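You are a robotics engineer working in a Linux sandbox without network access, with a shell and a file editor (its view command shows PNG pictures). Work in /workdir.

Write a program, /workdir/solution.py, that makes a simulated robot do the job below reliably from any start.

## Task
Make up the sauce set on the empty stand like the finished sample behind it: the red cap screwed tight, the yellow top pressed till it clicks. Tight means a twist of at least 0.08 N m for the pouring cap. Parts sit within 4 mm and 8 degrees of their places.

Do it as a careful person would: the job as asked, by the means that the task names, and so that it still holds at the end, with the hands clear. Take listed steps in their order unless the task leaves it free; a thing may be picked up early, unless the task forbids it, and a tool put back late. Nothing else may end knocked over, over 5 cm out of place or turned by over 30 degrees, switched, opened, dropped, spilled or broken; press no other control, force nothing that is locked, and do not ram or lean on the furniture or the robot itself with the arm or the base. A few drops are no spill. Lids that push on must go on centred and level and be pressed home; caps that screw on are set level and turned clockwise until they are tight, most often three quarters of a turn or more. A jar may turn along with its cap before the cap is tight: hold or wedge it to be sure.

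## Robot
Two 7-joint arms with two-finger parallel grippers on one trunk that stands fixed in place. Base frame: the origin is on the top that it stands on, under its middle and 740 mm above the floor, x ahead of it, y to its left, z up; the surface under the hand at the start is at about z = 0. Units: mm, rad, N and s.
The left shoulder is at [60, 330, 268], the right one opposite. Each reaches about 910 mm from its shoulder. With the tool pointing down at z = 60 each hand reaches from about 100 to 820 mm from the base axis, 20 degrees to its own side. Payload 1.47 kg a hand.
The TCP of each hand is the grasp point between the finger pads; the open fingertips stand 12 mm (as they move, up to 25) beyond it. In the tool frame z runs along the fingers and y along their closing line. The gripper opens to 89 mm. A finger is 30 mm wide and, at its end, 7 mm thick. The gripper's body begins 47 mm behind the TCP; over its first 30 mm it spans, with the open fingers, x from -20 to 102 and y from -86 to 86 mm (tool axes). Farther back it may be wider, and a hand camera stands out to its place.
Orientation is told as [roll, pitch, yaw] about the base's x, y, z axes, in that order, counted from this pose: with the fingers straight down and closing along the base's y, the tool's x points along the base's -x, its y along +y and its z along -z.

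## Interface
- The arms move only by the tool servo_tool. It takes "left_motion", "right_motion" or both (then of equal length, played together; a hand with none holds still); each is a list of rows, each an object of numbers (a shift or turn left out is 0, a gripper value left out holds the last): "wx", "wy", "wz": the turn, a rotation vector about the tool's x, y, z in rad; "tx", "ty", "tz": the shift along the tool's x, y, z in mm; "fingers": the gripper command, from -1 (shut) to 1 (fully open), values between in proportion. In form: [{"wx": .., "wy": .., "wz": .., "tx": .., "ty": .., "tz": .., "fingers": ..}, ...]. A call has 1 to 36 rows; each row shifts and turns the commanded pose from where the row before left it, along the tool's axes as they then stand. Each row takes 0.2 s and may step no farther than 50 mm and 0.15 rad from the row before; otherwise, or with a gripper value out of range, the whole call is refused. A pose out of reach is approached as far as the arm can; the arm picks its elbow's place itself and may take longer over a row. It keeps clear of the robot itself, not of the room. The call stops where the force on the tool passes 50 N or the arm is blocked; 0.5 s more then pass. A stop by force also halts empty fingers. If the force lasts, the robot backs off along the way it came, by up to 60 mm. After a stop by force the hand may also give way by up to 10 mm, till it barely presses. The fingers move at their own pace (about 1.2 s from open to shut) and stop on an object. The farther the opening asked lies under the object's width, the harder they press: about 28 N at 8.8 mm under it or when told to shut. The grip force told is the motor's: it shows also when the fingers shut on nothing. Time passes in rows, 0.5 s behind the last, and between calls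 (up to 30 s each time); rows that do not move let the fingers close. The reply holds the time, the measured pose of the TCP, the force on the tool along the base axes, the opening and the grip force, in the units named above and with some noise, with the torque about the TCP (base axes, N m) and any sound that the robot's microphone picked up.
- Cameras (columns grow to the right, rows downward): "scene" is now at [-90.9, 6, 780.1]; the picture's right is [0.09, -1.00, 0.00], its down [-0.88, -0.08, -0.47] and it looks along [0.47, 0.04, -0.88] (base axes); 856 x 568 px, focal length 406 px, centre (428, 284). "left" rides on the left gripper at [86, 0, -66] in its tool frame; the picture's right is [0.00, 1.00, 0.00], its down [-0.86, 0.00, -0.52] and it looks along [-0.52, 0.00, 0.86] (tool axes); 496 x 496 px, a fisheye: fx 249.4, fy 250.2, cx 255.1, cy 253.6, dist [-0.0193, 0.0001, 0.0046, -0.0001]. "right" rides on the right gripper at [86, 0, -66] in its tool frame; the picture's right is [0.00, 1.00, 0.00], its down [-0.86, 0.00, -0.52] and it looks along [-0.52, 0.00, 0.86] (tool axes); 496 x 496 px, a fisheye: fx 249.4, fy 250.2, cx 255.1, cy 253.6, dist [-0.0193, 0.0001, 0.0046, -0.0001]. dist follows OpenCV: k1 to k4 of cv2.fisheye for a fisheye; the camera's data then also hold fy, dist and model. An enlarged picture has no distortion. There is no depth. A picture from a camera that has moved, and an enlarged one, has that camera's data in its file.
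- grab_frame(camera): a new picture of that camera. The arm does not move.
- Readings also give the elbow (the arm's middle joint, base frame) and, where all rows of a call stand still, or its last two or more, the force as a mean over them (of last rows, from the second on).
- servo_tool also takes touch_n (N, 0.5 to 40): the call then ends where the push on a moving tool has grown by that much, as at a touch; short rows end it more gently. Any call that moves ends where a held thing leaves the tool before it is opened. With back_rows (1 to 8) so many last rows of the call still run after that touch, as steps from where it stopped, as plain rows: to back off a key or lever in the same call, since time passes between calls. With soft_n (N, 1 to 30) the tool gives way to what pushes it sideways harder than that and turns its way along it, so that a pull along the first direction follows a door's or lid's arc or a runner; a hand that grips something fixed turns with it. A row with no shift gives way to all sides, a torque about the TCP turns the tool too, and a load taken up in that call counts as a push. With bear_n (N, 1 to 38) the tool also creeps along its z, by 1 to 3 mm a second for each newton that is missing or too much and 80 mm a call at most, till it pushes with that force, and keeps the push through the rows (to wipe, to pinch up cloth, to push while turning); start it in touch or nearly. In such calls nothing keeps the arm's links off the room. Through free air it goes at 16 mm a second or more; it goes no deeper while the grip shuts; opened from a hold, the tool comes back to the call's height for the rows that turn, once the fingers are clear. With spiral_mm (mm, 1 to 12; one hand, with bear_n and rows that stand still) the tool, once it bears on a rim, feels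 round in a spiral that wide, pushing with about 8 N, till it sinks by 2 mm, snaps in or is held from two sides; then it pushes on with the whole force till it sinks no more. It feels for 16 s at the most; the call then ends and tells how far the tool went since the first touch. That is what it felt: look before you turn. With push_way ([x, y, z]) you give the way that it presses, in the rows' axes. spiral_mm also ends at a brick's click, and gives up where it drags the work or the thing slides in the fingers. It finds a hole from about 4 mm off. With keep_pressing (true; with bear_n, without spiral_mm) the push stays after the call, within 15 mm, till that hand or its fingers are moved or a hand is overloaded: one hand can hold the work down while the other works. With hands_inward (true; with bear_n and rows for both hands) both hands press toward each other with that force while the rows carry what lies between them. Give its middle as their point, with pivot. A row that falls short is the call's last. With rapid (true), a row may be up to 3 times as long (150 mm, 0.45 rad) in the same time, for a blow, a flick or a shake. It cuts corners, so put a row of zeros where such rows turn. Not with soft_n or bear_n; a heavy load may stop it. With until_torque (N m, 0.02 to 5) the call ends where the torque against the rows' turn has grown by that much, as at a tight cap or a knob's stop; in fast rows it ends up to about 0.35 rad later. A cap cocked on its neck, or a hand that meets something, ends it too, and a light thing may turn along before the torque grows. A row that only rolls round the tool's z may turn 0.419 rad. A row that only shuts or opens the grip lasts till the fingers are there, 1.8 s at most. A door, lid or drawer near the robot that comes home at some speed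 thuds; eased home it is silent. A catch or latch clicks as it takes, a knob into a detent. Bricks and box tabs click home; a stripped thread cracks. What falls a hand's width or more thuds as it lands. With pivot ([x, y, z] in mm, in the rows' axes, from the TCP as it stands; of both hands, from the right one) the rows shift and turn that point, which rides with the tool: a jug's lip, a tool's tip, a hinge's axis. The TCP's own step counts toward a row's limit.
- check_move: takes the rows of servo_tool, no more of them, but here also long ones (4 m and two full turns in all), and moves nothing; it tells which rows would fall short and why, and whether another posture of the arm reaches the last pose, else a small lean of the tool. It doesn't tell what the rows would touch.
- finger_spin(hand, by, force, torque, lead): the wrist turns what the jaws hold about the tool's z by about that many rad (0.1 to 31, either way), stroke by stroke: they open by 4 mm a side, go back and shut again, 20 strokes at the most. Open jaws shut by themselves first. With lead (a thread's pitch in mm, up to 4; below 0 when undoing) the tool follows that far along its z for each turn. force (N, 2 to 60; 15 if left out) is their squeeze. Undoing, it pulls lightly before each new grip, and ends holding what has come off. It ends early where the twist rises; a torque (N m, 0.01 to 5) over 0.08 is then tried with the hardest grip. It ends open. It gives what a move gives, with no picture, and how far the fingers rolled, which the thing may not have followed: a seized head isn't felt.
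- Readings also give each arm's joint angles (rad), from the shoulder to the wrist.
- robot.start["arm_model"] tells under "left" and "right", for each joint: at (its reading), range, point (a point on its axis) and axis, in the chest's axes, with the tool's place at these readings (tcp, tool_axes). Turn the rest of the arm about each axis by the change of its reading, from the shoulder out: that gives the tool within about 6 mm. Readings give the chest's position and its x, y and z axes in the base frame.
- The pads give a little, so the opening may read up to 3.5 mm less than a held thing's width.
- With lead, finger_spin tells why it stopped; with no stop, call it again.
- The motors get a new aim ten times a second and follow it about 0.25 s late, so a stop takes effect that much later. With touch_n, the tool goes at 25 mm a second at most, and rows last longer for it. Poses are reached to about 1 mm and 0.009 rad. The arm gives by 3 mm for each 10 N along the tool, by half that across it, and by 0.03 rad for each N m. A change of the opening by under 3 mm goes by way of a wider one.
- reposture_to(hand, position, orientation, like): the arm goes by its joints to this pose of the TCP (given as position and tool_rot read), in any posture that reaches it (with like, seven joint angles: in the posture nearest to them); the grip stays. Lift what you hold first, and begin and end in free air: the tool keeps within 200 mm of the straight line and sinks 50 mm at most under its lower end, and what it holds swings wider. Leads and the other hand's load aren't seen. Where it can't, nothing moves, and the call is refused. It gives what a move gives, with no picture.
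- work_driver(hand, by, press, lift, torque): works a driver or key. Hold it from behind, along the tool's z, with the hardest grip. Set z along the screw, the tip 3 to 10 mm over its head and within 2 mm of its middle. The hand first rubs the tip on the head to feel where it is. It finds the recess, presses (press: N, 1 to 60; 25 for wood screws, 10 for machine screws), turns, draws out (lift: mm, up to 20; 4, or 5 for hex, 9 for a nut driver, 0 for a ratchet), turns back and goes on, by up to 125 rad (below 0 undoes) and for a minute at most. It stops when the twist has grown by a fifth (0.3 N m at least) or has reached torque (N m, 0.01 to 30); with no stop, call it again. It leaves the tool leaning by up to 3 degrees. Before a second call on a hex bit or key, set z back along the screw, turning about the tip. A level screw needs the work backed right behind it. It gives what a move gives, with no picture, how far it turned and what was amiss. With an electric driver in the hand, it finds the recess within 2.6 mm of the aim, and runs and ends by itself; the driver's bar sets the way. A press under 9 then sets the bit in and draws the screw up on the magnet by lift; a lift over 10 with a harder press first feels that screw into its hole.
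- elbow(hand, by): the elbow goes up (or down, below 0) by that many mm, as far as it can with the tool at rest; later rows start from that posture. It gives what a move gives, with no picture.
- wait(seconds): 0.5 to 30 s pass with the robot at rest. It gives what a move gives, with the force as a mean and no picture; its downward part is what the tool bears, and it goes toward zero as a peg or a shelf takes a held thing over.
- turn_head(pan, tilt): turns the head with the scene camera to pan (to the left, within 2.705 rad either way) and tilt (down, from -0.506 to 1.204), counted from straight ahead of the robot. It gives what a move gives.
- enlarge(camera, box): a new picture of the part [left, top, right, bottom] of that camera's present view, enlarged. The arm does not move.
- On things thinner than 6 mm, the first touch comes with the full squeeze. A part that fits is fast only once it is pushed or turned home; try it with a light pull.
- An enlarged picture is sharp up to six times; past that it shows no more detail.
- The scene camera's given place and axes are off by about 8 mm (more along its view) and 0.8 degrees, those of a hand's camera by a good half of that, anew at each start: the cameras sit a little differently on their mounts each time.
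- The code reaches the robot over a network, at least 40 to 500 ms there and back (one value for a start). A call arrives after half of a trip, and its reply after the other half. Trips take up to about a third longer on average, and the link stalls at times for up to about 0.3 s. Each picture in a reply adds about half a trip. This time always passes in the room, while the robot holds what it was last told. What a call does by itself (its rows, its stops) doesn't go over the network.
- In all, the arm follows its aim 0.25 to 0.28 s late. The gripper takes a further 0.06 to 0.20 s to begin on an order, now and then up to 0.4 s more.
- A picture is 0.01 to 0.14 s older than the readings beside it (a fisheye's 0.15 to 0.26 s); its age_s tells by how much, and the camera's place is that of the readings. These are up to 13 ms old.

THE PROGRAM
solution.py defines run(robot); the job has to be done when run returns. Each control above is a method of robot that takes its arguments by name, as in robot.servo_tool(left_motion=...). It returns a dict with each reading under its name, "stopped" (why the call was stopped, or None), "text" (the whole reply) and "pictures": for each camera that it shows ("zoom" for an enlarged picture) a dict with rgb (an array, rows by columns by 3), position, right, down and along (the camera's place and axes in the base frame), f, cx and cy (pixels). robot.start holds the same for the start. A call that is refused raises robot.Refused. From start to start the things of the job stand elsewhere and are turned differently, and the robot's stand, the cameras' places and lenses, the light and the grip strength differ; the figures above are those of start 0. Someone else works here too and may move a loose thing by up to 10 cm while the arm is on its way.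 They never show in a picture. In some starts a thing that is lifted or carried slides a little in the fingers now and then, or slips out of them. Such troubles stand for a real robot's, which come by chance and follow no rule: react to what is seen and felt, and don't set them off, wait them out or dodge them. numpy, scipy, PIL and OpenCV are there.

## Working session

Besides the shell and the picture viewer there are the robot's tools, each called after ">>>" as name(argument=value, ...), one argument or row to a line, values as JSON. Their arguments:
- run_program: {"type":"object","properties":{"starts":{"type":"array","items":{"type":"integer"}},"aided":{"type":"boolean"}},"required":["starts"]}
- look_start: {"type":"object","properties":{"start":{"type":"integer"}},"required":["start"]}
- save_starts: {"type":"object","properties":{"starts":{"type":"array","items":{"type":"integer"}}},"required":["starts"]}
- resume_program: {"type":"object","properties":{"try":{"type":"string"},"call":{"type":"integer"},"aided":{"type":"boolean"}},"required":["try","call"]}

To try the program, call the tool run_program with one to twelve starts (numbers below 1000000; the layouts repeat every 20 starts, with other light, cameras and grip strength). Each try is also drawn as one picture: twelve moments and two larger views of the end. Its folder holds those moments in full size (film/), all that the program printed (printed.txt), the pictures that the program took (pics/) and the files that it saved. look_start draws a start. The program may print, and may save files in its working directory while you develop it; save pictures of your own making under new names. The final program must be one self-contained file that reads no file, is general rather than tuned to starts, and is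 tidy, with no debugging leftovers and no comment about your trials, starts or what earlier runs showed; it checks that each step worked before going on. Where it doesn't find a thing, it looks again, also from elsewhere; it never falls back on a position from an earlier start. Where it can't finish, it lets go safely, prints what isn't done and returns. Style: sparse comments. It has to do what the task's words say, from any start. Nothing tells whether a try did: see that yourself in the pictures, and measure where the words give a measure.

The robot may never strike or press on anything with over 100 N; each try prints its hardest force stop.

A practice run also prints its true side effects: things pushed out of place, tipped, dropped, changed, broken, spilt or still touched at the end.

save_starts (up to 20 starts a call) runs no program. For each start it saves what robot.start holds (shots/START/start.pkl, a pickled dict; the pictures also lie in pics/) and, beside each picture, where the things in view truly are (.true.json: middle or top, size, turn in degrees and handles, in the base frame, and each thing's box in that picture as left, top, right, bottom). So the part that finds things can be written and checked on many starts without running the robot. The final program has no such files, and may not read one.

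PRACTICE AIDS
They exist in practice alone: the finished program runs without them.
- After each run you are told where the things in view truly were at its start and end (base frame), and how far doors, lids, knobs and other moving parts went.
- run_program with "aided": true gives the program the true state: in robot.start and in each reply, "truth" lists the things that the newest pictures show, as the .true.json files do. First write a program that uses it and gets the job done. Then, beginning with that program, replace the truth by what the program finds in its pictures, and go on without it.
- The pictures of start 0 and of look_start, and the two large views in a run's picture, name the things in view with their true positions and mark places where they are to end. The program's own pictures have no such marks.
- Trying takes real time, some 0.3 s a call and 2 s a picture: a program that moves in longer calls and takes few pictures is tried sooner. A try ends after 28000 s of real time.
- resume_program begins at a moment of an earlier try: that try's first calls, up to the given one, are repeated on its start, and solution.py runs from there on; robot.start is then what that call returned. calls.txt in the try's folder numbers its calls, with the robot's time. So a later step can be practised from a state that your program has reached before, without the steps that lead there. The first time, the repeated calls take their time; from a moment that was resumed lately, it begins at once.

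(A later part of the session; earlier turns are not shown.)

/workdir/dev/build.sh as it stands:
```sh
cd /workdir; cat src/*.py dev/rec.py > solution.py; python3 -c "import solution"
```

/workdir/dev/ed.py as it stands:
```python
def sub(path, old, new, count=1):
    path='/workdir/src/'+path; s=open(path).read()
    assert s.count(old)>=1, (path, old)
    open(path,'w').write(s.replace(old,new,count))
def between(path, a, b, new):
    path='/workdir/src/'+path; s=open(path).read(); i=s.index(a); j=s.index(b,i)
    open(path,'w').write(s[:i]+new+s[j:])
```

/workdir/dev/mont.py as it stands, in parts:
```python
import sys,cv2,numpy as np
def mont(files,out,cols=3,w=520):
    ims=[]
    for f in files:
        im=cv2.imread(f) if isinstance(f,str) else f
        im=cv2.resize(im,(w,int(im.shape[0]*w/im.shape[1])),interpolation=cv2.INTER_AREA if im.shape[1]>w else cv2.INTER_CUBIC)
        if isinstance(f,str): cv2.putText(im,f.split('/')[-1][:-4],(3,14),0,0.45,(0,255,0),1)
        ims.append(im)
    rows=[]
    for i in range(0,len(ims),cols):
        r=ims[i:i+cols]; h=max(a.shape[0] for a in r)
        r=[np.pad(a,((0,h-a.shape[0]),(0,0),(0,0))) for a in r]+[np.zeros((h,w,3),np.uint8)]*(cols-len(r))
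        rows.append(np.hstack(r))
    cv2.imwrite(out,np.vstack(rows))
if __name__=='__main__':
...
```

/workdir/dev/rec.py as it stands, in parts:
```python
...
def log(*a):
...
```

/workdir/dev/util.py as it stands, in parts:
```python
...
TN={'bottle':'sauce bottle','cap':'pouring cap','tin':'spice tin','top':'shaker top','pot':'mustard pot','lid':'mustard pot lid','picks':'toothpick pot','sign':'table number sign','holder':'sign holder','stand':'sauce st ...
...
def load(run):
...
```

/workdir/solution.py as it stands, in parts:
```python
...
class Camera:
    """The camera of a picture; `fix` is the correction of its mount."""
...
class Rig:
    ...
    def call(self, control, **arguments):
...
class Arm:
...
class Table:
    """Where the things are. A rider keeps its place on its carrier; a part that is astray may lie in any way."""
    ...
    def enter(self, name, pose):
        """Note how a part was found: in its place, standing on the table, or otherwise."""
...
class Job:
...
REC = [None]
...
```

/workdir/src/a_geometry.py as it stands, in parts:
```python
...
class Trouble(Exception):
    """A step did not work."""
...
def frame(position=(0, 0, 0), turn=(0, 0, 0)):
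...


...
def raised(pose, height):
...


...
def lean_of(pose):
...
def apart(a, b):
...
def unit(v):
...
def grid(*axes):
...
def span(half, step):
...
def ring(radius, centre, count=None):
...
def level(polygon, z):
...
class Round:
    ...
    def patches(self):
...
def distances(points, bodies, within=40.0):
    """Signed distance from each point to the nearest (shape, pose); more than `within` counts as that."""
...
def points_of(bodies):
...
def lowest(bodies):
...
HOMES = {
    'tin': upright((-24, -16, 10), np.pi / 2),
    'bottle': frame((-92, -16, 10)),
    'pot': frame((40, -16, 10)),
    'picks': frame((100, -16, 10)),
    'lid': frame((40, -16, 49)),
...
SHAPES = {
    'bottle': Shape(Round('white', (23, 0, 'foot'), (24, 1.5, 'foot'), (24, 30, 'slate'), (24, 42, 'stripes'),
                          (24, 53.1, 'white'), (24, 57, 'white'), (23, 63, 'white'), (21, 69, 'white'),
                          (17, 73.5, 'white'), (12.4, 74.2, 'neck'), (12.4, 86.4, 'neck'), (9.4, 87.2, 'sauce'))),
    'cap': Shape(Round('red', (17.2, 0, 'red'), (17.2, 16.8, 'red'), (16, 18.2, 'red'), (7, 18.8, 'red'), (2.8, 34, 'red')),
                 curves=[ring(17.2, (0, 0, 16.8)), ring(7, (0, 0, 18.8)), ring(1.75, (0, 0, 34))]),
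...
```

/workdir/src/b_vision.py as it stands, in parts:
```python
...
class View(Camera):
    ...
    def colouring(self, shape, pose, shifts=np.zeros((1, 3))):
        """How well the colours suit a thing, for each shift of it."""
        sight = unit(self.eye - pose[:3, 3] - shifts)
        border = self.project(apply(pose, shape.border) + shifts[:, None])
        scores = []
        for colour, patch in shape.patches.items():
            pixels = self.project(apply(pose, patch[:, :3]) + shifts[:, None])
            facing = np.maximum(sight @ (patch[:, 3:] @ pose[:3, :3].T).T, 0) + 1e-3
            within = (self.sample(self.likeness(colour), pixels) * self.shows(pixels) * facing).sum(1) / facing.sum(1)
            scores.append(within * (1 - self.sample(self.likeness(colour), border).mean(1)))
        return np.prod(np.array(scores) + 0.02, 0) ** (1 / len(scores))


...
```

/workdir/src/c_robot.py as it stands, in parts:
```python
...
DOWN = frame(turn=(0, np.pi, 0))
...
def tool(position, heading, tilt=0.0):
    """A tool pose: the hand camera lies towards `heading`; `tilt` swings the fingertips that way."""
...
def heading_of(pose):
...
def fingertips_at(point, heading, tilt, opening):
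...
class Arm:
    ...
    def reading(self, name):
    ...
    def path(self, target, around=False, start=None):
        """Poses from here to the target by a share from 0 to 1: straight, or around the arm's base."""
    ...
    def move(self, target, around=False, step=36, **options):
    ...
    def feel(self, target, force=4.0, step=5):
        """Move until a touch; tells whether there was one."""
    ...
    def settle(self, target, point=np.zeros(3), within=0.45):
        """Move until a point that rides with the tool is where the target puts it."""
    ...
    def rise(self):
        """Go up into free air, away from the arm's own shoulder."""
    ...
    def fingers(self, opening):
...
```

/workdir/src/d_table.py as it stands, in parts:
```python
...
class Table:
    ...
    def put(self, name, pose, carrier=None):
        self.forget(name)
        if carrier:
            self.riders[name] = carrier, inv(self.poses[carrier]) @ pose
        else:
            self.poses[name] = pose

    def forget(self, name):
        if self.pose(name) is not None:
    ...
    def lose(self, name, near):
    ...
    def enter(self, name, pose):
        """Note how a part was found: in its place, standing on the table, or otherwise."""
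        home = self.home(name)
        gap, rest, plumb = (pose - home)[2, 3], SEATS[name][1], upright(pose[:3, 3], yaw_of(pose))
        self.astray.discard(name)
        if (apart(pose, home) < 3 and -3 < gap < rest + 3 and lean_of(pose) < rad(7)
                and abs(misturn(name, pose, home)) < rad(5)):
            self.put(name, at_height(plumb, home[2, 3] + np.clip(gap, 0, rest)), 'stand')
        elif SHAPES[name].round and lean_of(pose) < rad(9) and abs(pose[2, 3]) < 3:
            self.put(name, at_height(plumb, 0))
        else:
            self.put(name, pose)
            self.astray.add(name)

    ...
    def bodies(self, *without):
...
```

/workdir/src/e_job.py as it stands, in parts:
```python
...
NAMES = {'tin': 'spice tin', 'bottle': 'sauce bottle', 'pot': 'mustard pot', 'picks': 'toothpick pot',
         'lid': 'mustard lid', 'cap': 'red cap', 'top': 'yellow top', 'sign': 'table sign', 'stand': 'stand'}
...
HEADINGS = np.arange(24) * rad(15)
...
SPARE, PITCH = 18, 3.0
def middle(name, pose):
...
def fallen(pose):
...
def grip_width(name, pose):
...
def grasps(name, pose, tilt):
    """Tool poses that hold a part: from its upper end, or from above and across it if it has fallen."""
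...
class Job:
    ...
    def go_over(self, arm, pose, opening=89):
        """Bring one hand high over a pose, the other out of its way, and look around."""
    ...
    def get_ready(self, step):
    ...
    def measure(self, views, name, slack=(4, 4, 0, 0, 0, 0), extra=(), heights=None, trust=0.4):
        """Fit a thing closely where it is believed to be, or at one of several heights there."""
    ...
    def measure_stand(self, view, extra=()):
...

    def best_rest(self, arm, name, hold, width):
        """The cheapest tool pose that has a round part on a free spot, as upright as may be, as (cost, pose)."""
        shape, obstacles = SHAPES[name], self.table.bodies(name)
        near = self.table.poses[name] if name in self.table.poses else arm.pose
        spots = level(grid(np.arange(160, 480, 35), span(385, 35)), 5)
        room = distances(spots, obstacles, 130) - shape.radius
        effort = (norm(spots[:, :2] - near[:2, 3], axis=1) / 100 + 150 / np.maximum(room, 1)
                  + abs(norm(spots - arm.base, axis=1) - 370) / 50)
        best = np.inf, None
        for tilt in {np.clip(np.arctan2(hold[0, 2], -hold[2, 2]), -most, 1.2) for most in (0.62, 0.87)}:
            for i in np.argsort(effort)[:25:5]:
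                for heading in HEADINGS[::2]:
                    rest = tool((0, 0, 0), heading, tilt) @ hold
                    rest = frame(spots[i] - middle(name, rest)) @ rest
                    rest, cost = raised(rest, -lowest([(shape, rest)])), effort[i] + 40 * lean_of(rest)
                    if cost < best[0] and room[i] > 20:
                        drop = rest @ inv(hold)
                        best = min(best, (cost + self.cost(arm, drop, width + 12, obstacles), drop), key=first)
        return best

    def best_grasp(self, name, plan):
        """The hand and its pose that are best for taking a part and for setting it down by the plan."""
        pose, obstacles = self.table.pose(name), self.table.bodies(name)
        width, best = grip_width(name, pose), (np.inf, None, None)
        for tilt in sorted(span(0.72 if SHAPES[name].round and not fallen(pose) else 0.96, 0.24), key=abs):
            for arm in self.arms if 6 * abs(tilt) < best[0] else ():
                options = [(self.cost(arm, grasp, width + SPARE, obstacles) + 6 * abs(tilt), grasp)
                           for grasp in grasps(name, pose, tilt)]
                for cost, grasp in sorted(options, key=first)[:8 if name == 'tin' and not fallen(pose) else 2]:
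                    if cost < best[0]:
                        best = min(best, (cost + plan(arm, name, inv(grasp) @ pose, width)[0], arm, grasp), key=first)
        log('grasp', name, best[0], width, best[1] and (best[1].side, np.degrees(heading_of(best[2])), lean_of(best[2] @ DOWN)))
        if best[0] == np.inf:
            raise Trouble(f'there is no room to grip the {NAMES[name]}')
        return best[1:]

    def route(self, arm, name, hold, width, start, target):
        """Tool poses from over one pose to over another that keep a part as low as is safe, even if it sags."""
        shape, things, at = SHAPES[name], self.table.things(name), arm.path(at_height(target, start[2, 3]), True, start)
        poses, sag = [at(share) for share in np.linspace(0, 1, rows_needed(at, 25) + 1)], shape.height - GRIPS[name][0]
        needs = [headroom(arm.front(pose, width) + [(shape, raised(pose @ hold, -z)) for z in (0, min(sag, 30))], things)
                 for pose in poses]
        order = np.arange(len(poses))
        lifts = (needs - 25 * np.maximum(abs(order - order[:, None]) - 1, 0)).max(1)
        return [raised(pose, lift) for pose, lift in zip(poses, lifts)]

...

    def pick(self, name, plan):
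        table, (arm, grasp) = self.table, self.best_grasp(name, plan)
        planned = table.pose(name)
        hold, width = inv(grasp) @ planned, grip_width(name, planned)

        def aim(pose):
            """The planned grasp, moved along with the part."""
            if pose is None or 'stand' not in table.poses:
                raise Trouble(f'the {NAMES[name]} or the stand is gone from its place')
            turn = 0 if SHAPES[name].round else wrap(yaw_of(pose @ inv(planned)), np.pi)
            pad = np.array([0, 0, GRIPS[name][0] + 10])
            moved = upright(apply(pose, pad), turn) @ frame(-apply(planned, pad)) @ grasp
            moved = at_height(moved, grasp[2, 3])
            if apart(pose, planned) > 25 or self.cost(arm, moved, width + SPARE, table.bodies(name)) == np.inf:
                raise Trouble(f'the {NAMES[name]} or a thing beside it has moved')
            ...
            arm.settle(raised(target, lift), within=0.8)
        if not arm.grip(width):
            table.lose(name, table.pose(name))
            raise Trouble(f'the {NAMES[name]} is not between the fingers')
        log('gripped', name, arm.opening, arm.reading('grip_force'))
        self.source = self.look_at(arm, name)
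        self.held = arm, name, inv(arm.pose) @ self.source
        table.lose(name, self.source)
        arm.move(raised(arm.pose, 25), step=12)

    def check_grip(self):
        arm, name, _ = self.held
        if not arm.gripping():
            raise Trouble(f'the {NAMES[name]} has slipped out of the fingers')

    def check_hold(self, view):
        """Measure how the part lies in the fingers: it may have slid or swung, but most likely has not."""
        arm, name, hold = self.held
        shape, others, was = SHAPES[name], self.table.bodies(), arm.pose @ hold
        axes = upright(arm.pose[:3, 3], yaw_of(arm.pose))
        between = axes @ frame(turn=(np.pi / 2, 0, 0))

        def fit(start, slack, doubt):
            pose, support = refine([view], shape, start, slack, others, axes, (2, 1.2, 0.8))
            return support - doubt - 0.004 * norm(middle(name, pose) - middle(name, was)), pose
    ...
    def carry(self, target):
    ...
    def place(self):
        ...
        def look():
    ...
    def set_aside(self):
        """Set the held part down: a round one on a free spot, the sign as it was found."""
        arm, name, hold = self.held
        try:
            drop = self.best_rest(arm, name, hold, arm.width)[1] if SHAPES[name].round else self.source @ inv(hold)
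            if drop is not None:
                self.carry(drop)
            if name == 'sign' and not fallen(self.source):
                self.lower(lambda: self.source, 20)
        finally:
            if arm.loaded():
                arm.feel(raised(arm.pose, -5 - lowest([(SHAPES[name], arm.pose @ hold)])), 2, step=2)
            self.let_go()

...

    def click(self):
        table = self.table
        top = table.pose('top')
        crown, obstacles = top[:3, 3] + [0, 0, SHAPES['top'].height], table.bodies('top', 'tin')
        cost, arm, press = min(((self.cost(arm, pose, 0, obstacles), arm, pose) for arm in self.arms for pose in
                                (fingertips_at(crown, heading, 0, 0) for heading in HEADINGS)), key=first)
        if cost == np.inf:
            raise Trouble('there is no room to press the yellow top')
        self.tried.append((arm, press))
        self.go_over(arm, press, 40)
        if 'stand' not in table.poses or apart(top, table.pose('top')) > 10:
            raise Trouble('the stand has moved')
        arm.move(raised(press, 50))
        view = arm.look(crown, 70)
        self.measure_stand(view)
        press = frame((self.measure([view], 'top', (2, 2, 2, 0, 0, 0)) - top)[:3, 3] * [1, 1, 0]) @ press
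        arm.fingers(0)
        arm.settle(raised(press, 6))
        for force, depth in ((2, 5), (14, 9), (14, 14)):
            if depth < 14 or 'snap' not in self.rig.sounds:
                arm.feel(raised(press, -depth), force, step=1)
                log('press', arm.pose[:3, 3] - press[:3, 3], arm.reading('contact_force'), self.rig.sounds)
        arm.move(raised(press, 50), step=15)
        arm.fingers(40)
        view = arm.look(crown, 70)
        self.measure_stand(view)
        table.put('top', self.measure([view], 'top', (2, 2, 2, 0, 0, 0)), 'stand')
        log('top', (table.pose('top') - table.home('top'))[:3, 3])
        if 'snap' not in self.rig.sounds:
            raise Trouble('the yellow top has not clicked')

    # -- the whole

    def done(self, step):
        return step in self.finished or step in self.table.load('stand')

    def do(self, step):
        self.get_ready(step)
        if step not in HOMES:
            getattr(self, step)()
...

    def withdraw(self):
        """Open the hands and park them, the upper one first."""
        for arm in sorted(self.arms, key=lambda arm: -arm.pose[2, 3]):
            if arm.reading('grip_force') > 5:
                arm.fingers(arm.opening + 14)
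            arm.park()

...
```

```bash
cd /workdir; grep -v HELD runs/028_start4/log.txt | awk '$1>480 && $1<800' | cut -c1-170;  grep -v HELD runs/028_start8/log.txt | awk '$1>100 && $1<260' | cut -c1-170
```

```text
 484.0 #293    REPLY servo_tool {'heard': 'thud'}
 485.3 #294 INJECT cap 8 13 height 139.2 [296.38  41.78]
 485.3 #294 >>> Trouble: injected slip.
 496.6 #301 STEP cap 496.6
 514.1 #313 hunt cap 180 3 0.36 (array([292.11,  52.79,  27.16]), 136.29441436423343)
 570.3 #329 hunt cap 15 3 0 0
 598.9 #343 hunt cap 180 3 0.7 (array([298.33,  39.43,  47.75]), 0.22650504174729524)
 630.6 #359 hunt cap 15 3 0.65 (array([297.99,  39.69,  47.58]), 0.08442737935338801)
 630.6 #359 ENTER cap astray [297.99  39.69  47.58] err [-1.01 -0.31  0.58] lean 0.08 true 0
 630.6 #359 grasp cap 6.19 34 ('left', -168.7114535124633, 0.001473535748622246)
 653.6 #368 measure cap 0.85 [-0.18  0.36  0.  ] [-0.  0.  0.]
 657.2 #370 measure cap 0.76 [-0.23 -0.    0.  ] [-0.  0.  0.]
 660.6 #372 measure cap 0.0 [0. 0. 0.] [-0.  0.  0.]
 660.6 #372 >>> Trouble: the red cap is not where it was.
 671.4 #379 STEP cap 671.4
 688.0 #391 hunt cap 180 3 0.7 (array([297.98,  39.56,  47.5 ]), 0.22353140568624263)
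 719.5 #407 hunt cap 15 3 0.64 (array([298.16,  39.8 ,  47.58]), 0.15265297862957272)
 719.5 #407 ENTER cap astray [298.16  39.8   47.58] err [-0.84 -0.2   0.58] lean 0.15 true 0
 719.5 #407 grasp cap 7.2 34 ('left', -4.026532421768655, 0.002664297090104256)
 739.0 #416 measure cap 0.9 [-0.01  0.07  0.  ] [0. 0. 0.]
 742.7 #418 measure cap 0.86 [ 0.   -0.33  0.  ] [0. 0. 0.]
 746.1 #420 measure cap 0.77 [0.08 0.4  0.  ] [0. 0. 0.]
 749.0 #422 gripped cap 33.1 28.0
 749.0 #423 measure cap 0.67 [-0.37  0.03  0.  ] [0. 0. 0.]
 751.4 #424 route [139. 139. 139. 139. 139. 139. 139. 139. 139. 139. 139. 139.]
 756.6 #427    TRUTH held cap err [ 0.72 -1.09  3.32] tilt 0 vs 0.21 yaw 138.0 vs 152.49
 756.6 #428    TRUTH held cap err [ 0.72 -1.09  2.32] tilt 0 vs 0.21 yaw 138.0 vs 152.49
 756.6 #428 hold cap 0.79 [-0.79 -0.72  3.07] 0.21 [ 0.79  0.78  0.77  0.77  0.21  0.01  0.01 -0.02 -0.07]
 760.5 #430    TRUTH held cap err [ 1.17 -0.46  0.14] tilt 0 vs 0.31 yaw 138.0 vs 152.61
 760.5 #430 hold cap 0.79 [-0.31  0.08  0.37] 0.31 [ 0.79  0.77  0.76  0.76  0.41  0.11  0.09  0.13 -0.04]
 760.5 #430 measure stand 0.8 [-0.45  0.36  0.  ] [ 0.  0. -0.]
 760.5 #430 measure bottle 0.81 [-0.1 -0.6  0. ] [ 0.  0. -0.]
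 765.5 #432 down cap True 0.81 [-0.1 -0.1  1.5] [ 0.03 -0.05]
 769.1 #435 measure stand 0.83 [0.2  0.12 0.  ] [0. 0. 0.]
 769.1 #435 measure cap 0.89 [ 0.3  -0.63  0.47] [0. 0. 0.]
 769.1 #435 inspect cap [ 0.14 -0.73  6.47] 0.0 0.0
 769.1 #435 STEP screw 769.1
 769.1 #435 hold plan 19.37 left 45.0 1.03 [97.5 -7.5]
 778.9 #443 measure stand 0.78 [ 0.57 -0.17  0.  ] [0. 0. 0.]
 778.9 #443 measure bottle 0.77 [ 0.7  -0.22  0.  ] [0. 0. 0.]
 795.7 #452 measure cap 0.85 [-0.32  0.45  1.02] [ 0.  0. -0.]
 104.3 #45 measure tin 0.84 [-0.49 -0.04  0.  ] [0. 0. 0.]
 104.3 #45 label True 17.0
 109.6 #48 measure tin 0.75 [ 0.15 -0.34  0.  ] [0. 0. 0.]
 109.6 #48 label True 17.0
 113.0 #50 gripped tin 35.2 28.0
 113.0 #51 measure tin 0.68 [0.67 0.15 0.  ] [0. 0. 0.]
 113.0 #51 label True 17.0
 115.8 #52 VICTIMS {'lid', 'sign', 'cap'}
 115.8 #52 route [114. 114. 114. 109.  84.  59.  42.  47.  72.  72.  72.  72.  72.  72.  72.]
 121.9 #55    TRUTH held tin err [-0.45 -0.09  0.2 ] tilt 0 vs 0.16 yaw 5.0 vs 4.28
 121.9 #56    TRUTH held tin err [-0.45 -0.09  0.2 ] tilt 0 vs 0.16 yaw 5.0 vs 4.28
 121.9 #56 hold tin 0.7 [ 0.06  0.41 -0.11] 0.16 [0.7  0.68 0.67 0.67 0.3  0.21 0.18 0.09 0.08 0.08]
 121.9 #56 label True 4.28
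 125.8 #58    TRUTH held tin err [-0.11 -1.1   0.6 ] tilt 0 vs 0.16 yaw 5.0 vs 4.28
 125.8 #58 hold tin 0.69 [ 0.1  -0.56  0.25] 0.16 [0.69 0.67 0.66 0.66 0.29 0.21 0.21 0.21 0.2  0.19]
 125.8 #58 label True 4.28
 125.8 #58 measure stand 0.85 [1.11 0.39 0.  ] [ 0.  0. -0.]
 139.5 #65 down tin True 0.24 [ 0.  -0.5  0.1] [-0.16 -0.58]
 143.4 #68 measure stand 0.83 [-0.17  0.07  0.  ] [ 0.  0. -0.]
 143.4 #68 measure tin 0.79 [0.09 0.5  0.89] [ 0.  0. -0.]
 143.4 #68 label True 5.29
 143.4 #68 inspect tin [0.21 0.39 0.89] 1.12 0.0
 143.4 #68 STEP bottle 143.4
 143.4 #68 grasp bottle 4.75 48 ('left', -15.000000000000085, 0.0)
 154.3 #75 >>> Trouble: the sauce bottle or the stand is gone from its place.
 163.3 #78 STEP bottle 163.3
 172.2 #83 grasp bottle 6.02 48 ('left', -45.00000000000005, 1.4901161193847656e-08)
 190.2 #91 measure bottle 0.72 [-0.23 -0.2   0.  ] [0. 0. 0.]
 193.9 #93 measure bottle 0.74 [0.03 0.11 0.  ] [0. 0. 0.]
 198.9 #95 measure bottle 0.7 [ 0.36 -0.05  0.  ] [0. 0. 0.]
 201.1 #96 gripped bottle 47.2 28.2
 201.1 #97 measure bottle 0.67 [0.66 0.5  0.  ] [0. 0. 0.]
 204.0 #98 route [ 47.  72.  72.  72.  72.  88. 113. 113. 113. 113. 113. 113.]
 208.5 #101    TRUTH held bottle err [-0.77 -0.64 -0.3 ] tilt 0 vs 0.36 yaw -109.0 vs -10.77
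 208.5 #102    TRUTH held bottle err [-0.77 -0.64 -0.3 ] tilt 0 vs 0.36 yaw -109.0 vs -10.77
 208.5 #102 hold bottle 0.75 [-0.59  0.2  -0.36] 0.36 [ 0.75  0.74  0.73  0.73  0.6   0.3   0.28  0.11  0.06  0.01 -0.   -0.06 -0.1  -0.2  -0.23]
 215.1 #104    TRUTH held bottle err [ 0.07  0.05 -0.13] tilt 0 vs 0.16 yaw -109.0 vs -10.77
 215.1 #104 hold bottle 0.75 [-0.17  0.41 -0.11] 0.16 [ 0.75  0.73  0.74  0.74  0.63  0.35  0.33  0.26  0.26  0.11  0.11  0.11  0.1  -0.02 -0.08]
 215.1 #104 measure stand 0.69 [-0.2   0.44  0.  ] [0. 0. 0.]
 229.9 #111 down bottle True 0.03 [ 0.1 -0.8 -1.9] [-0.33  0.22]
 233.7 #114 measure stand 0.72 [-0.06  0.04  0.  ] [ 0.  0. -0.]
 233.7 #114 measure bottle 0.86 [ 0.07 -0.61 -0.48] [ 0.  0. -0.]
 233.7 #114 inspect bottle [ 0.09 -0.66 -0.48] 0.0 0.0
 233.7 #114 STEP pot 233.7
 233.7 #114 grasp pot 5.95 40 ('left', -45.00000000000005, 0.24000000000000024)
 243.8 #122 measure pot 0.81 [-0.14 -0.1   0.  ] [0. 0. 0.]
 248.5 #123    TRUTH mustard pot [153.0, 146.0, 23.0] -> [151.0, 163.0, 23.0] yaw -97.0 tilt 0
 248.5 #124    TRUTH mustard pot [151.0, 163.0, 23.0] -> [149.0, 197.0, 23.0] yaw -100.0 tilt 0
 248.5 #124 measure pot 0.01 [-9.32 -7.12  0.  ] [0. 0. 0.]
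 248.5 #124 >>> Trouble: the mustard pot is not where it was.
```

```bash
cd /workdir; for d in runs/02[4678]*; do f=$d/log.txt; [ -f $f ] || f=$d/printed.txt; echo "$(basename $d) $(grep -E ' press |FINAL top| top \[' $f | sed -E 's/.*(press|FINAL top|top) \[ *[-0-9.]+ +[-0-9.]+ +([-0-9.]+) *\](.*(snap))?.*/\1 \2 \4/' | tr '\n' ';')"; done; export OMP_NUM_THREADS=1; cat dev/t23.py; python3 dev/t23.py 028_start8 560 569 574 75
```

```text
024_start41 top 26. ;top 50. ;top 26. ;top 52. ;top 174. ;top 176. ;top 109. ;top 98. ;top 99. ;top 99. ;top 94. ;top 108. ;top 99. ;top 95. ;top 108. ;top 99. ;top 89. ;top 2.15 ;press -0.56 ;press -1.56 snap;top 1.37 ;top 0. ;
024_start42 top 30. ;top 54. ;top 179. ;top 182. ;top 114. ;top 105. ;top 94. ;top 1.7 ;press -0.46 ;press -1.86 snap;top 1.49 ;top 0. ;
024_start43 top 26. ;top 52. ;top 175. ;top 178. ;top 109. ;top 100. ;top 90. ;top 2.33 ;press -0.46 snap;press -0.86 snap;top 2.66 ;top 1. ;
024_start44 top 26. ;top 51. ;top 177. ;top 175. ;top 109. ;top 100. ;top 99. ;top 100. ;top 101. ;top 100. ;top 99. ;top 89. ;top 1.92 ;press -0.46 ;press -1.86 snap;top 1.02 ;top 0. ;
024_start48  633.2 #400    TRUTH shaker top [191.0, -143.0, 7.0] -> [187.0, -143.0, 7.0] yaw -121.0 tilt 0;top 27. ;top 52. ;top 176. ;top 178. ;top 111. ;top 101. ;top 90. ;top 2.6 ;press -0.56 ;press -1.86 snap;top 0.97 ;top 0. ;
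024_start54 top 29. ;top 55. ;top 180. ;top 180. ;top 110. ;top 102. ;top 103. ;top 102. ;top 102. ;top 103. ;top 103. ;top 92. ;top 1.89 ;press -0.36 ;press -1.66 snap;top 1.15 ;top 0. ;
024_start55 top 30. ;top 54. ;top 179. ;top 181. ;top 113. ;top 104. ;top 104. ;top 104. ;top 98. ;top 115. ;top 104. ;top 105. ;top 104. ;top 104. ;top 104. ;top 99. ;top 114. ;top 104. ;top 104. ;top 105. ;top 99. ;top 114. ;top 104. ;top 105. ;top 105. ;top 105. ;top 105. ;top 98. ;top 115. ;top 103. ;top 103. ;top 103. ;top 103. ;top 103. ;top 104. ;top 99. ;top 113. ;top 103. ;top 102. ;top 102. ;top 98. ;top 113. ;top 102. ;top 93. ;top 2.7 ;press -0.46 ;press -1.76 snap;top 1.49 ;top 0. ;
024_start56 top 27. ;top 52. ;top 178. ;top 176. ;top 110. ;top 100. ;top 101. ;top 100. ;top 101. ;top 90. ;top 2.16 ;press -0.56 ;press -1.66 snap;top 1.34 ;top 0. ;
024_start57 top 29. ;top 54. ;top 177. ;top 181. ;top 111. ;top 102. ;top 103. ;top 102. ;top 98. ;top 112. ;top 101. ;top 103. ;top 103. ;top 92. ;top 2.33 ;press -0.66 ;press -1.66 snap;top 1.52 ;top 0. ;
024_start58 top 26. ;top 51. ;top 176. ;top 177. ;top 110. ;top 100. ;top 100. ;top 100. ;top 100. ;top 100. ;top 100. ;top 97. ;top 109. ;top 100. ;top 101. ;top 100. ;top 100. ;top 100. ;top 95. ;top 109. ;top 100. ;top 89. ;top 1.81 ;press -0.66 ;press -1.96 snap;top 1.51 ;top 0. ;
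024_start59 top 31. ;top 55. ;top 181. ;top 181. ;top 112. ;top 106. ;top 105. ;top 105. ;top 105. ;top 105. ;top 105. ;top 94. ;top 1.53 ;press -0.46 ;press -1.66 snap;top 1.01 ;top 0. ;
024_start85 top 26. ;top 51. ;top 176. ;top 176. ;top 110. ;top 99. ;top 100. ;top 100. ;top 100. ;top 99. ;top 100. ;top 89. ;top 2. ;press -0.56 ;press -1.76 snap;top 1.19 ;top 0. ;
026_start41 top 27. ;top 51. ;top 51. ;top 128. ;top 109. ;top 101. ;top 101. ;top 101. ;top 102. ;top 102. ;top 100. ;top 2.13 ;press -0.26 ;press -1.66 snap;top 1.1 ;top 0. ;
026_start46 top 26. ;top 51. ;top 51. ;top 128. ;top 109. ;top 101. ;top 100. ;top 100. ;top 100. ;top 101. ;top 100. ;top 2.3 ;press -0.46 ;press -1.56 snap;top 1.34 ;top 0. ;
026_start48 top 26. ;top 51. ;top 76. ;top 126. ;top 108. ;top 99. ;top 2.62 ;press -0.36 ;press -1.76 snap;top 0.57 ;top 0. ;
026_start58 top 27. ;top 51. ;top 51. ;top 127. ;top 110. ;top 101. ;top 101. ;top 100. ;top 102. ;top 101. ;top 101. ;top 96. ;top 110. ;top 100. ;top 102. ;top 100. ;top 102. ;top 100. ;top 102. ;top 1.89 ;press -0.44 snap;press -0.14 snap;top 2.71 ;top 1. ;
027_start0 top 29. ;top 54. ;top 93. ;top 123. ;top 26. ;top 51. ;top 81. ;top 120. ;top 112. ;top 102. ;top 103. ;top 102. ;top 102. ;top 103. ;top 103. ;top 98. ;top 112. ;top 102. ;top 102. ;top 101. ;top 102. ;top 102. ;top 101. ;2296.4 #948    TRUTH shaker top [326.0, 106.0, 72.0] -> [326.0, 106.0, 70.0] yaw 92.0 tilt 0;top 3. ;press -0.26 ;press -1.56 snap;top 1.75 ;top 0. ;
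027_start1 top 27. ;top 52. ;top 121. ;top 125. ;top 27. ;top 52. ;top 53. ;top 58. ;1468.4 #741    TRUTH shaker top [335.0, -245.0, 18.0] -> [338.0, -250.0, 18.0] yaw 119.0 tilt 90;1470.5 #742    TRUTH shaker top [338.0, -250.0, 18.0] -> [344.0, -261.0, 19.0] yaw 120.0 tilt 90;top 34. ;top 57. ;top 59. ;top 57. ;1562.5 #783    TRUTH shaker top [369.0, -244.0, 17.0] -> [373.0, -242.0, 7.0] yaw 105.0 tilt 0;top 26. ;top 52. ;top 49. ;top 125. ;top 109. ;top 100. ;top 101. ;top 100. ;top 100. ;top 101. ;top 100. ;top 1.86 ;press -0.12 ;press -1.52 snap;top 1. ;top 0. ;
027_start2 top 28. ;top 53. ;top 123. ;top 196. ;top 56. ;top 80. ;top 114. ;top 119. ;top 110. ;top 101. ;top 101. ;top 100. ;top 100. ;top 101. ;top 100. ;top 2.11 ;press -0.36 ;press -1.66 snap;top 1.66 ;top 0. ;
027_start3 top -62. ;
028_start4 top 27. ;top 51. ;top 51. ;top 127. ;top 109. ;top 100. ;top 2.41 ;press -0.46 ;press -1.86 snap;top 1.72 ;top 0. ;
028_start5 top 26. ;top 52. ;top 49. ;top 121. ;top 110. ;top 100. ;top 1.94 ;press -0.4 ;press -1.7 snap;top 1.25 ;top 0. ;
028_start8 top 26. ;top 51. ;top 74. ;top 126. ;top 109. ;top 99. ;top 100. ;top 99. ;top 100. ;top 100. ;top 99. ;top 95. ;top 109. ;top 100. ;top 2.57 ;press -0.36 snap;press -0.56 snap;top 2.42 ;top 1. ;
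028_start9 top 26. ;top 52. ;top 65. ;top 121. ;top 109. ;top 100. ;top 101. ;top 2.13 ;press -0.56 ;press -1.66 snap;top 1.01 ;top 0. ;
from util import *
# montage of given call numbers: t23.py RUN n n n ... [RUN n n ..]
ims=[]
for a in sys.argv[1:]:
    if '_' in a: S={p['n']:p for p in load(a)}; run=a; continue
    p=S[int(a)]; im=cv2.resize(p['rgb'][:,:,::-1],(480,480),interpolation=cv2.INTER_AREA); ims.append(label(im.copy(),'%s %d %s'%(run,p['n'],p['hand'])))
cv2.imwrite('dev/m.png',np.vstack([np.hstack((ims+[ims[0]*0]*3)[i:i+3]) for i in range(0,len(ims),3)]))
```

View /workdir/dev/m.png

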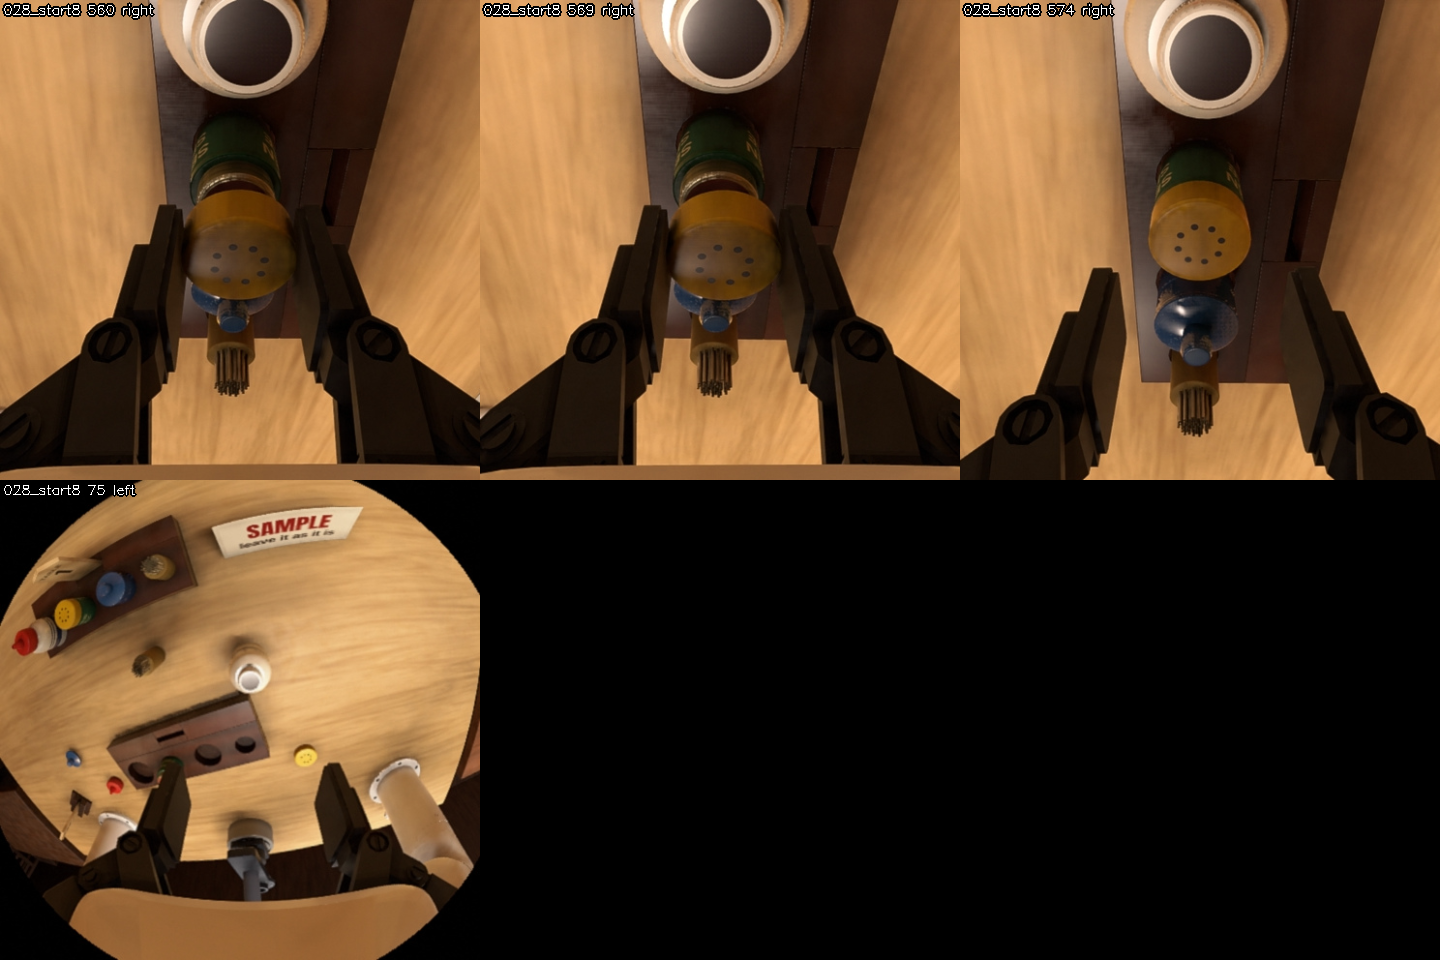

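```bash
cd /workdir; export OMP_NUM_THREADS=1 OPENBLAS_NUM_THREADS=1; python3 - <<'EOF'
import sys; sys.path.insert(0,'dev')
from ed import *
sub('d_table.py','''        self.forget(name)
        if carrier:
''','''        self.forget(name)
        if carrier == 'stand':
            # The sockets have little play, so the stand is where its parts are.
            off = (pose - self.poses['stand'] @ HOMES[name])[:3, 3] * [1, 1, 0]
            self.poses['stand'] = frame(unit(off) * max(0, norm(off) - 1.3)) @ self.poses['stand']
        if carrier:
''')
sub('d_table.py',"if (apart(pose, home) < 3 and","if (apart(pose, home) < 4 and")
sub('b_vision.py','''        scores = []
        for colour, patch in shape.patches.items():
            pixels''','''        scores, weights = [], []
        for colour, patch in shape.patches.items():
            pixels''')
sub('b_vision.py','''        return np.prod(np.array(scores) + 0.02, 0) ** (1 / len(scores))
''','''            weights.append(np.minimum(8 * facing.mean(1), 1) ** 2)
        return np.exp(np.average(np.log(np.array(scores) + 0.02), 0, weights))
''')
between('e_job.py','    def best_rest(','    def route(','''    def best_rest(self, arm, name, hold, width):
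        """The cheapest tool pose that has a part on a free spot, as (cost, pose).

        A round part is to stand as upright as may be, the sign to lie with its foot away from the arm.
        """
        shape, obstacles = SHAPES[name], self.table.bodies(name)
        near = self.table.poses[name] if name in self.table.poses else arm.pose
        spots = level(grid(np.arange(160, 480, 35), span(385, 35)), 5)
        room = distances(spots, obstacles, 130) - max(shape.radius, shape.height / 2)
        effort = (norm(spots[:, :2] - near[:2, 3], axis=1) / 100 + 150 / np.maximum(room, 1)
                  + abs(norm(spots - arm.base, axis=1) - 370) / 50)
        righting, lean = np.arctan2(hold[0, 2], -hold[2, 2]), 0 if shape.round else np.pi / 2
        best = np.inf, None
        for tilt in {np.clip(righting - np.copysign(lean, righting), -most, 1.2) for most in (0.62, 0.87)}:
            for i in np.argsort(effort)[:25:5]:
                for heading in HEADINGS[::2]:
                    rest = tool((0, 0, 0), heading, tilt) @ hold
                    rest = frame(spots[i] - middle(name, rest)) @ rest
                    rest = raised(rest, -lowest([(shape, rest)]))
                    cost = effort[i] + 40 * abs(lean_of(rest) - lean) + 8 + 8 * unit(spots[i] - arm.base) @ rest[:3, 2]
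                    if cost < best[0] and room[i] > 20:
                        drop = rest @ inv(hold)
                        best = min(best, (cost + self.cost(arm, drop, width + 12, obstacles), drop), key=first)
        return best

    def best_grasp(self, name, plan):
        """The hand and its pose that are best for taking a part and for setting it down by the plan, or None."""
        pose, obstacles = self.table.pose(name), self.table.bodies(name)
        width, best = grip_width(name, pose), (np.inf, None)
        for tilt in sorted(span(0.72 if SHAPES[name].round and not fallen(pose) else 0.96, 0.24), key=abs):
            for arm in self.arms if 6 * abs(tilt) < best[0] else ():
                options = [(self.cost(arm, grasp, width + SPARE, obstacles) + 6 * abs(tilt), grasp)
                           for grasp in grasps(name, pose, tilt)]
                for cost, grasp in sorted(options, key=first)[:8 if name == 'tin' and not fallen(pose) else 2]:
                    if cost < best[0]:
                        best = min(best, (cost + plan(arm, name, inv(grasp) @ pose, width)[0], (arm, grasp)), key=first)
        log('grasp', name, best[0], width, best[1] and (best[1][0].side, np.degrees(heading_of(best[1][1])), lean_of(best[1][1] @ DOWN)))
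        return best[1]

    def best_press(self, name, *beneath):
        """The hand and its pose that are best for pressing on a part with shut fingers."""
        pose, obstacles = self.table.pose(name), self.table.bodies(name, *beneath)
        crown = (*middle(name, pose)[:2], points_of([(SHAPES[name], pose)])[:, 2].max())
        presses = [fingertips_at(crown, heading, 0, 0) for heading in HEADINGS]
        cost, arm, press = min(((self.cost(arm, press, 0, obstacles), arm, press)
                                for arm in self.arms for press in presses), key=first)
        if cost == np.inf:
            raise Trouble(f'there is no room for the fingers at the {NAMES[name]}')
        self.tried.append((arm, press))
        return arm, press

''')
sub('e_job.py','''    def pick(self, name, plan):
        table, (arm, grasp) = self.table, self.best_grasp(name, plan)
        planned = table.pose(name)
''','''    def pick(self, name, plan):
        """Pick a part up if there is a grip from which it can be set down by the plan; tells whether there is."""
        choice = self.best_grasp(name, plan)
        if choice is None:
            return False
        (arm, grasp), table, planned = choice, self.table, self.table.pose(name)
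''')
sub('e_job.py','''        arm.move(raised(arm.pose, 25), step=12)

    def check_grip''','''        arm.move(raised(arm.pose, 25), step=12)
        return True

    def drag(self, name):
        """Draw a part that cannot be gripped into the open with the fingertips."""
        table, (arm, press) = self.table, self.best_press(name)
        pose, shifts = table.pose(name), ring(40, (0, 0, 0), 24)[:, :3]
        shift = frame(shifts[distances(middle(name, pose) + shifts, table.bodies(name), 100).argmax()])
        self.go_over(arm, press, 0)
        arm.move(raised(press, 12))
        table.lose(name, pose)
        if arm.feel(raised(press, -12), 1.5, step=1):
            arm.move(shift @ arm.pose, step=4, bear_n=3)
        arm.rise()

    def check_grip''')
sub('e_job.py','''        """Set the held part down: a round one on a free spot, the sign as it was found."""
        arm, name, hold = self.held
        try:
            drop = self.best_rest(arm, name, hold, arm.width)[1] if SHAPES[name].round else self.source @ inv(hold)
            if drop is not None:
                self.carry(drop)
            if name == 'sign' and not fallen(self.source):
''','''        """Set the held part down on a free spot, or the sign where it stood."""
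        arm, name, hold = self.held
        back = name == 'sign' and not fallen(self.source)
        try:
            drop = self.source @ inv(hold) if back else self.best_rest(arm, name, hold, arm.width)[1]
            if drop is not None:
                self.carry(drop)
            if back:
''')
between('e_job.py','    def click(','    # -- the whole','''    def click(self):
        table, (arm, press) = self.table, self.best_press('top', 'tin')
        top = table.pose('top')
        self.go_over(arm, press, 40)
        if 'stand' not in table.poses or apart(top, table.pose('top')) > 10:
            raise Trouble('the stand has moved')
        arm.move(raised(press, 50))
        view = arm.look(middle('top', top), 70)
        self.measure_stand(view)
        press = frame((self.measure([view], 'top', (2, 2, 2, 0, 0, 0)) - top)[:3, 3] * [1, 1, 0]) @ press
        arm.fingers(0)
        arm.settle(raised(press, 6))
        for depth in (9, 14):
            arm.feel(raised(press, -depth), 14, step=1)
            log('press', arm.pose[:3, 3] - press[:3, 3], arm.reading('contact_force'), self.rig.sounds)
            if 'snap' in self.rig.sounds:
                break
        arm.move(raised(press, 50), step=15)
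        if 'snap' not in self.rig.sounds:
            raise Trouble('the yellow top has not clicked')

''')
between('e_job.py','    def do(','    def withdraw(','''    def bring(self, name):
        """Put a part in its place, or else to where and how it is easier to take."""
        pose = self.table.pose(name)
        if not (SHAPES[name].round and fallen(pose)) and self.pick(name, self.best_drop):
            self.place()
        elif name == 'sign' and not fallen(pose):
            raise Trouble('there is no room to grip the table sign')
        elif self.pick(name, self.best_rest):
            self.set_aside()
        else:
            self.drag(name)

    def do(self, step):
        self.get_ready(step)
        if step not in HOMES:
            getattr(self, step)()
            self.finished.add(step)
        elif not self.done(step):
            self.bring(step)
        self.tried = []

''')
EOF
sh dev/build.sh; grep -n "INJECT" runs/028_start[489]/log.txt | cut -c1-120; head -5 runs/028_start4/calls.txt; sed -n 572,577p runs/028_start4/calls.txt | cut -c1-150
```

```text
runs/028_start4/log.txt:156: 329.0 #203 INJECT lid 4 10 height 121.0 [204.46 -17.84]
runs/028_start4/log.txt:203: 485.3 #294 INJECT cap 8 13 height 139.2 [296.38  41.78]
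runs/028_start4/log.txt:304:1002.6 #574 INJECT sign 7 21 height 42.01 [301.39 198.9 ]
runs/028_start8/log.txt:139: 407.9 #217 INJECT lid 15 22 height 89.0 [297.48  92.92]
runs/028_start8/log.txt:181: 565.4 #305 INJECT cap 6 9 height 139.2 [235.88 158.  ]
runs/028_start8/log.txt:293:1218.5 #639 INJECT sign 13 29 height 67.02 [303.12 324.58]
runs/028_start9/log.txt:141: 313.2 #206 INJECT lid 11 24 height 73.2 [380.35  50.97]
runs/028_start9/log.txt:182: 462.0 #296 INJECT cap 2 6 height 164.2 [251.41 130.48]
runs/028_start9/log.txt:276: 803.2 #519 INJECT sign 5 24 height 66.01 [390.6  203.43]
1 3.8 s reposture_to
2 7.4 s reposture_to
3 8.7 s turn_head
4 9.8 s wait
5 10.0 s grab_frame
572 998.7 s servo_tool
573 1001.3 s servo_tool
574 1002.6 s servo_tool
575 1003.9 s servo_tool
576 1006.0 s servo_tool
577 1006.2 s check_move
```

```bash
cd /workdir; export OMP_NUM_THREADS=1 OPENBLAS_NUM_THREADS=1; cat > dev/resume.py <<'EOF'
# resume.py RUN N [finished steps]: dev solution.py that takes up the state of an earlier try at call N
from util import *
import os
run,n=sys.argv[1],int(sys.argv[2])
S=pickle.load(open(f'runs/{run}/shots.pkl','rb')); p=[p for p in S if p['n']<=n][-1]; h=[p for p in S if p['hand']=='scene' and p['box'] is None][0]
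st=pickle.load(open('shots/%d/start.pkl'%(int(run.split('start')[1])%20),'rb'))
state=dict(fix={k:v.tolist() for k,v in p['fix'].items()},poses={k:v.tolist() for k,v in p['poses'].items()},finished=sys.argv[3:],truth={k:v['centre'] for k,v in p['truth'].items()})
os.system('sh dev/build.sh')
open('solution.py','a').write('''
STATE=%r
_init2=Job.__init__
def _resumed(self,robot):
    _init2(self,robot); t=self.table; P={k:np.array(v) for k,v in STATE['poses'].items()}
    for a in self.arms: a.fix=np.array(STATE['fix'][a.side]); a.calibrated=True
    for k in ('stand','sample','holder'): t.poses[k]=P[k]
    for k in HOMES:
        if k not in P: t.lose(k,frame(STATE['truth'][TN[k]]))
        elif k=='sign' and apart(P[k],P['holder'])<5: pass
        else: t.enter(k,P[k])
    self.finished=set(STATE['finished']); self.withdraw()
    self.head=Camera(self.rig.call('grab_frame', camera='scene')['pictures']['scene'])
Job.__init__=_resumed
_ainit=Arm.__init__
def _ainit2(self,rig,side):
    s=rig.robot.start
    if 'arm_model' not in s: raise SystemExit(str(list(s)))
    if side not in s.get('pictures',{}): s.setdefault('pictures',{})[side]=rig.robot.r.grab_frame(camera=side)['pictures'][side]
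    _ainit(self,rig,side)
Arm.__init__=_ainit2
_enter=Table.enter
def _enter2(self,name,pose):
    t=REC[0].T.get(TN[name]); _enter(self,name,pose)
    if t and name not in self.riders: log('ENTER',name,'astray' if name in self.astray else 'standing',middle(name,pose),'err',middle(name,pose)-t['centre'],'lean',np.degrees(lean_of(pose)),'true',t['tilt'])
Table.enter=_enter2
'''%state)
EOF
python3 dev/resume.py 028_start4 609 screw click
```

```text
(no output)
```

>>> resume_program(
  try="028_start4",
  call=609,
  aided=true,
)

```text
start 4: the program ran to its end; ended at 1540 s after 252 calls; force stops 0; side effects: none; picture: runs/029_start4/film.png
truly, at the start (base frame, mm): sauce stand middle [279.0, -58.0, 15.0], turned -87.0 degrees; sauce bottle middle [399.0, -140.0, 44.0], turned -52.0 degrees; spice tin middle [396.0, -20.0, 31.0], turned 126.0 degrees; mustard pot middle [217.0, -257.0, 23.0], turned 91.0 degrees; toothpick pot middle [396.0, 130.0, 33.0], turned 129.0 degrees; table number sign middle [228.0, 290.0, 66.0], turned -118.0 degrees; mustard pot lid middle [132.0, 30.0, 14.0], turned 101.0 degrees; pouring cap middle [376.0, 74.0, 17.0], turned -84.0 degrees; shaker top middle [311.0, -311.0, 7.0], turned 68.0 degrees; sample pouring cap middle [564.0, 62.0, 101.0], turned -90.0 degrees; sample sauce bottle middle [564.0, 62.0, 54.0], turned -90.0 degrees; sample shaker top middle [564.0, -6.0, 69.0], turned 0.0 degrees; sample spice tin middle [564.0, -6.0, 41.0], turned 0.0 degrees; sample table number sign middle [614.0, -30.0, 68.0], turned -90.0 degrees; sample mustard pot lid middle [564.0, -70.0, 63.0], turned -90.0 degrees; sample sauce stand middle [580.0, -30.0, 15.0], turned -90.0 degrees
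truly, at the end (base frame, mm): sauce stand middle [279.0, -58.0, 15.0], turned -87.0 degrees; sauce bottle middle [257.0, 33.0, 54.0], turned 38.0 degrees; spice tin middle [262.0, -34.0, 41.0], turned -177.0 degrees; mustard pot middle [266.0, -99.0, 33.0], turned -12.0 degrees; toothpick pot middle [267.0, -159.0, 43.0], turned 147.0 degrees; table number sign middle [313.0, -58.0, 68.0], turned 93.0 degrees; mustard pot lid middle [266.0, -99.0, 63.0], turned -140.0 degrees; pouring cap middle [257.0, 33.0, 101.0], turned 136.0 degrees; shaker top middle [262.0, -34.0, 69.0], turned 56.0 degrees; sign holder middle [228.0, 290.0, 12.0], turned -118.0 degrees
Trouble: stopped in row 2 (left hand): the held thing left the tool; the commanded pose is now the measured on
Trouble: stopped in row 7 (left hand): the held thing left the tool; the commanded pose is now the measured on
The sauce set is made up.
```

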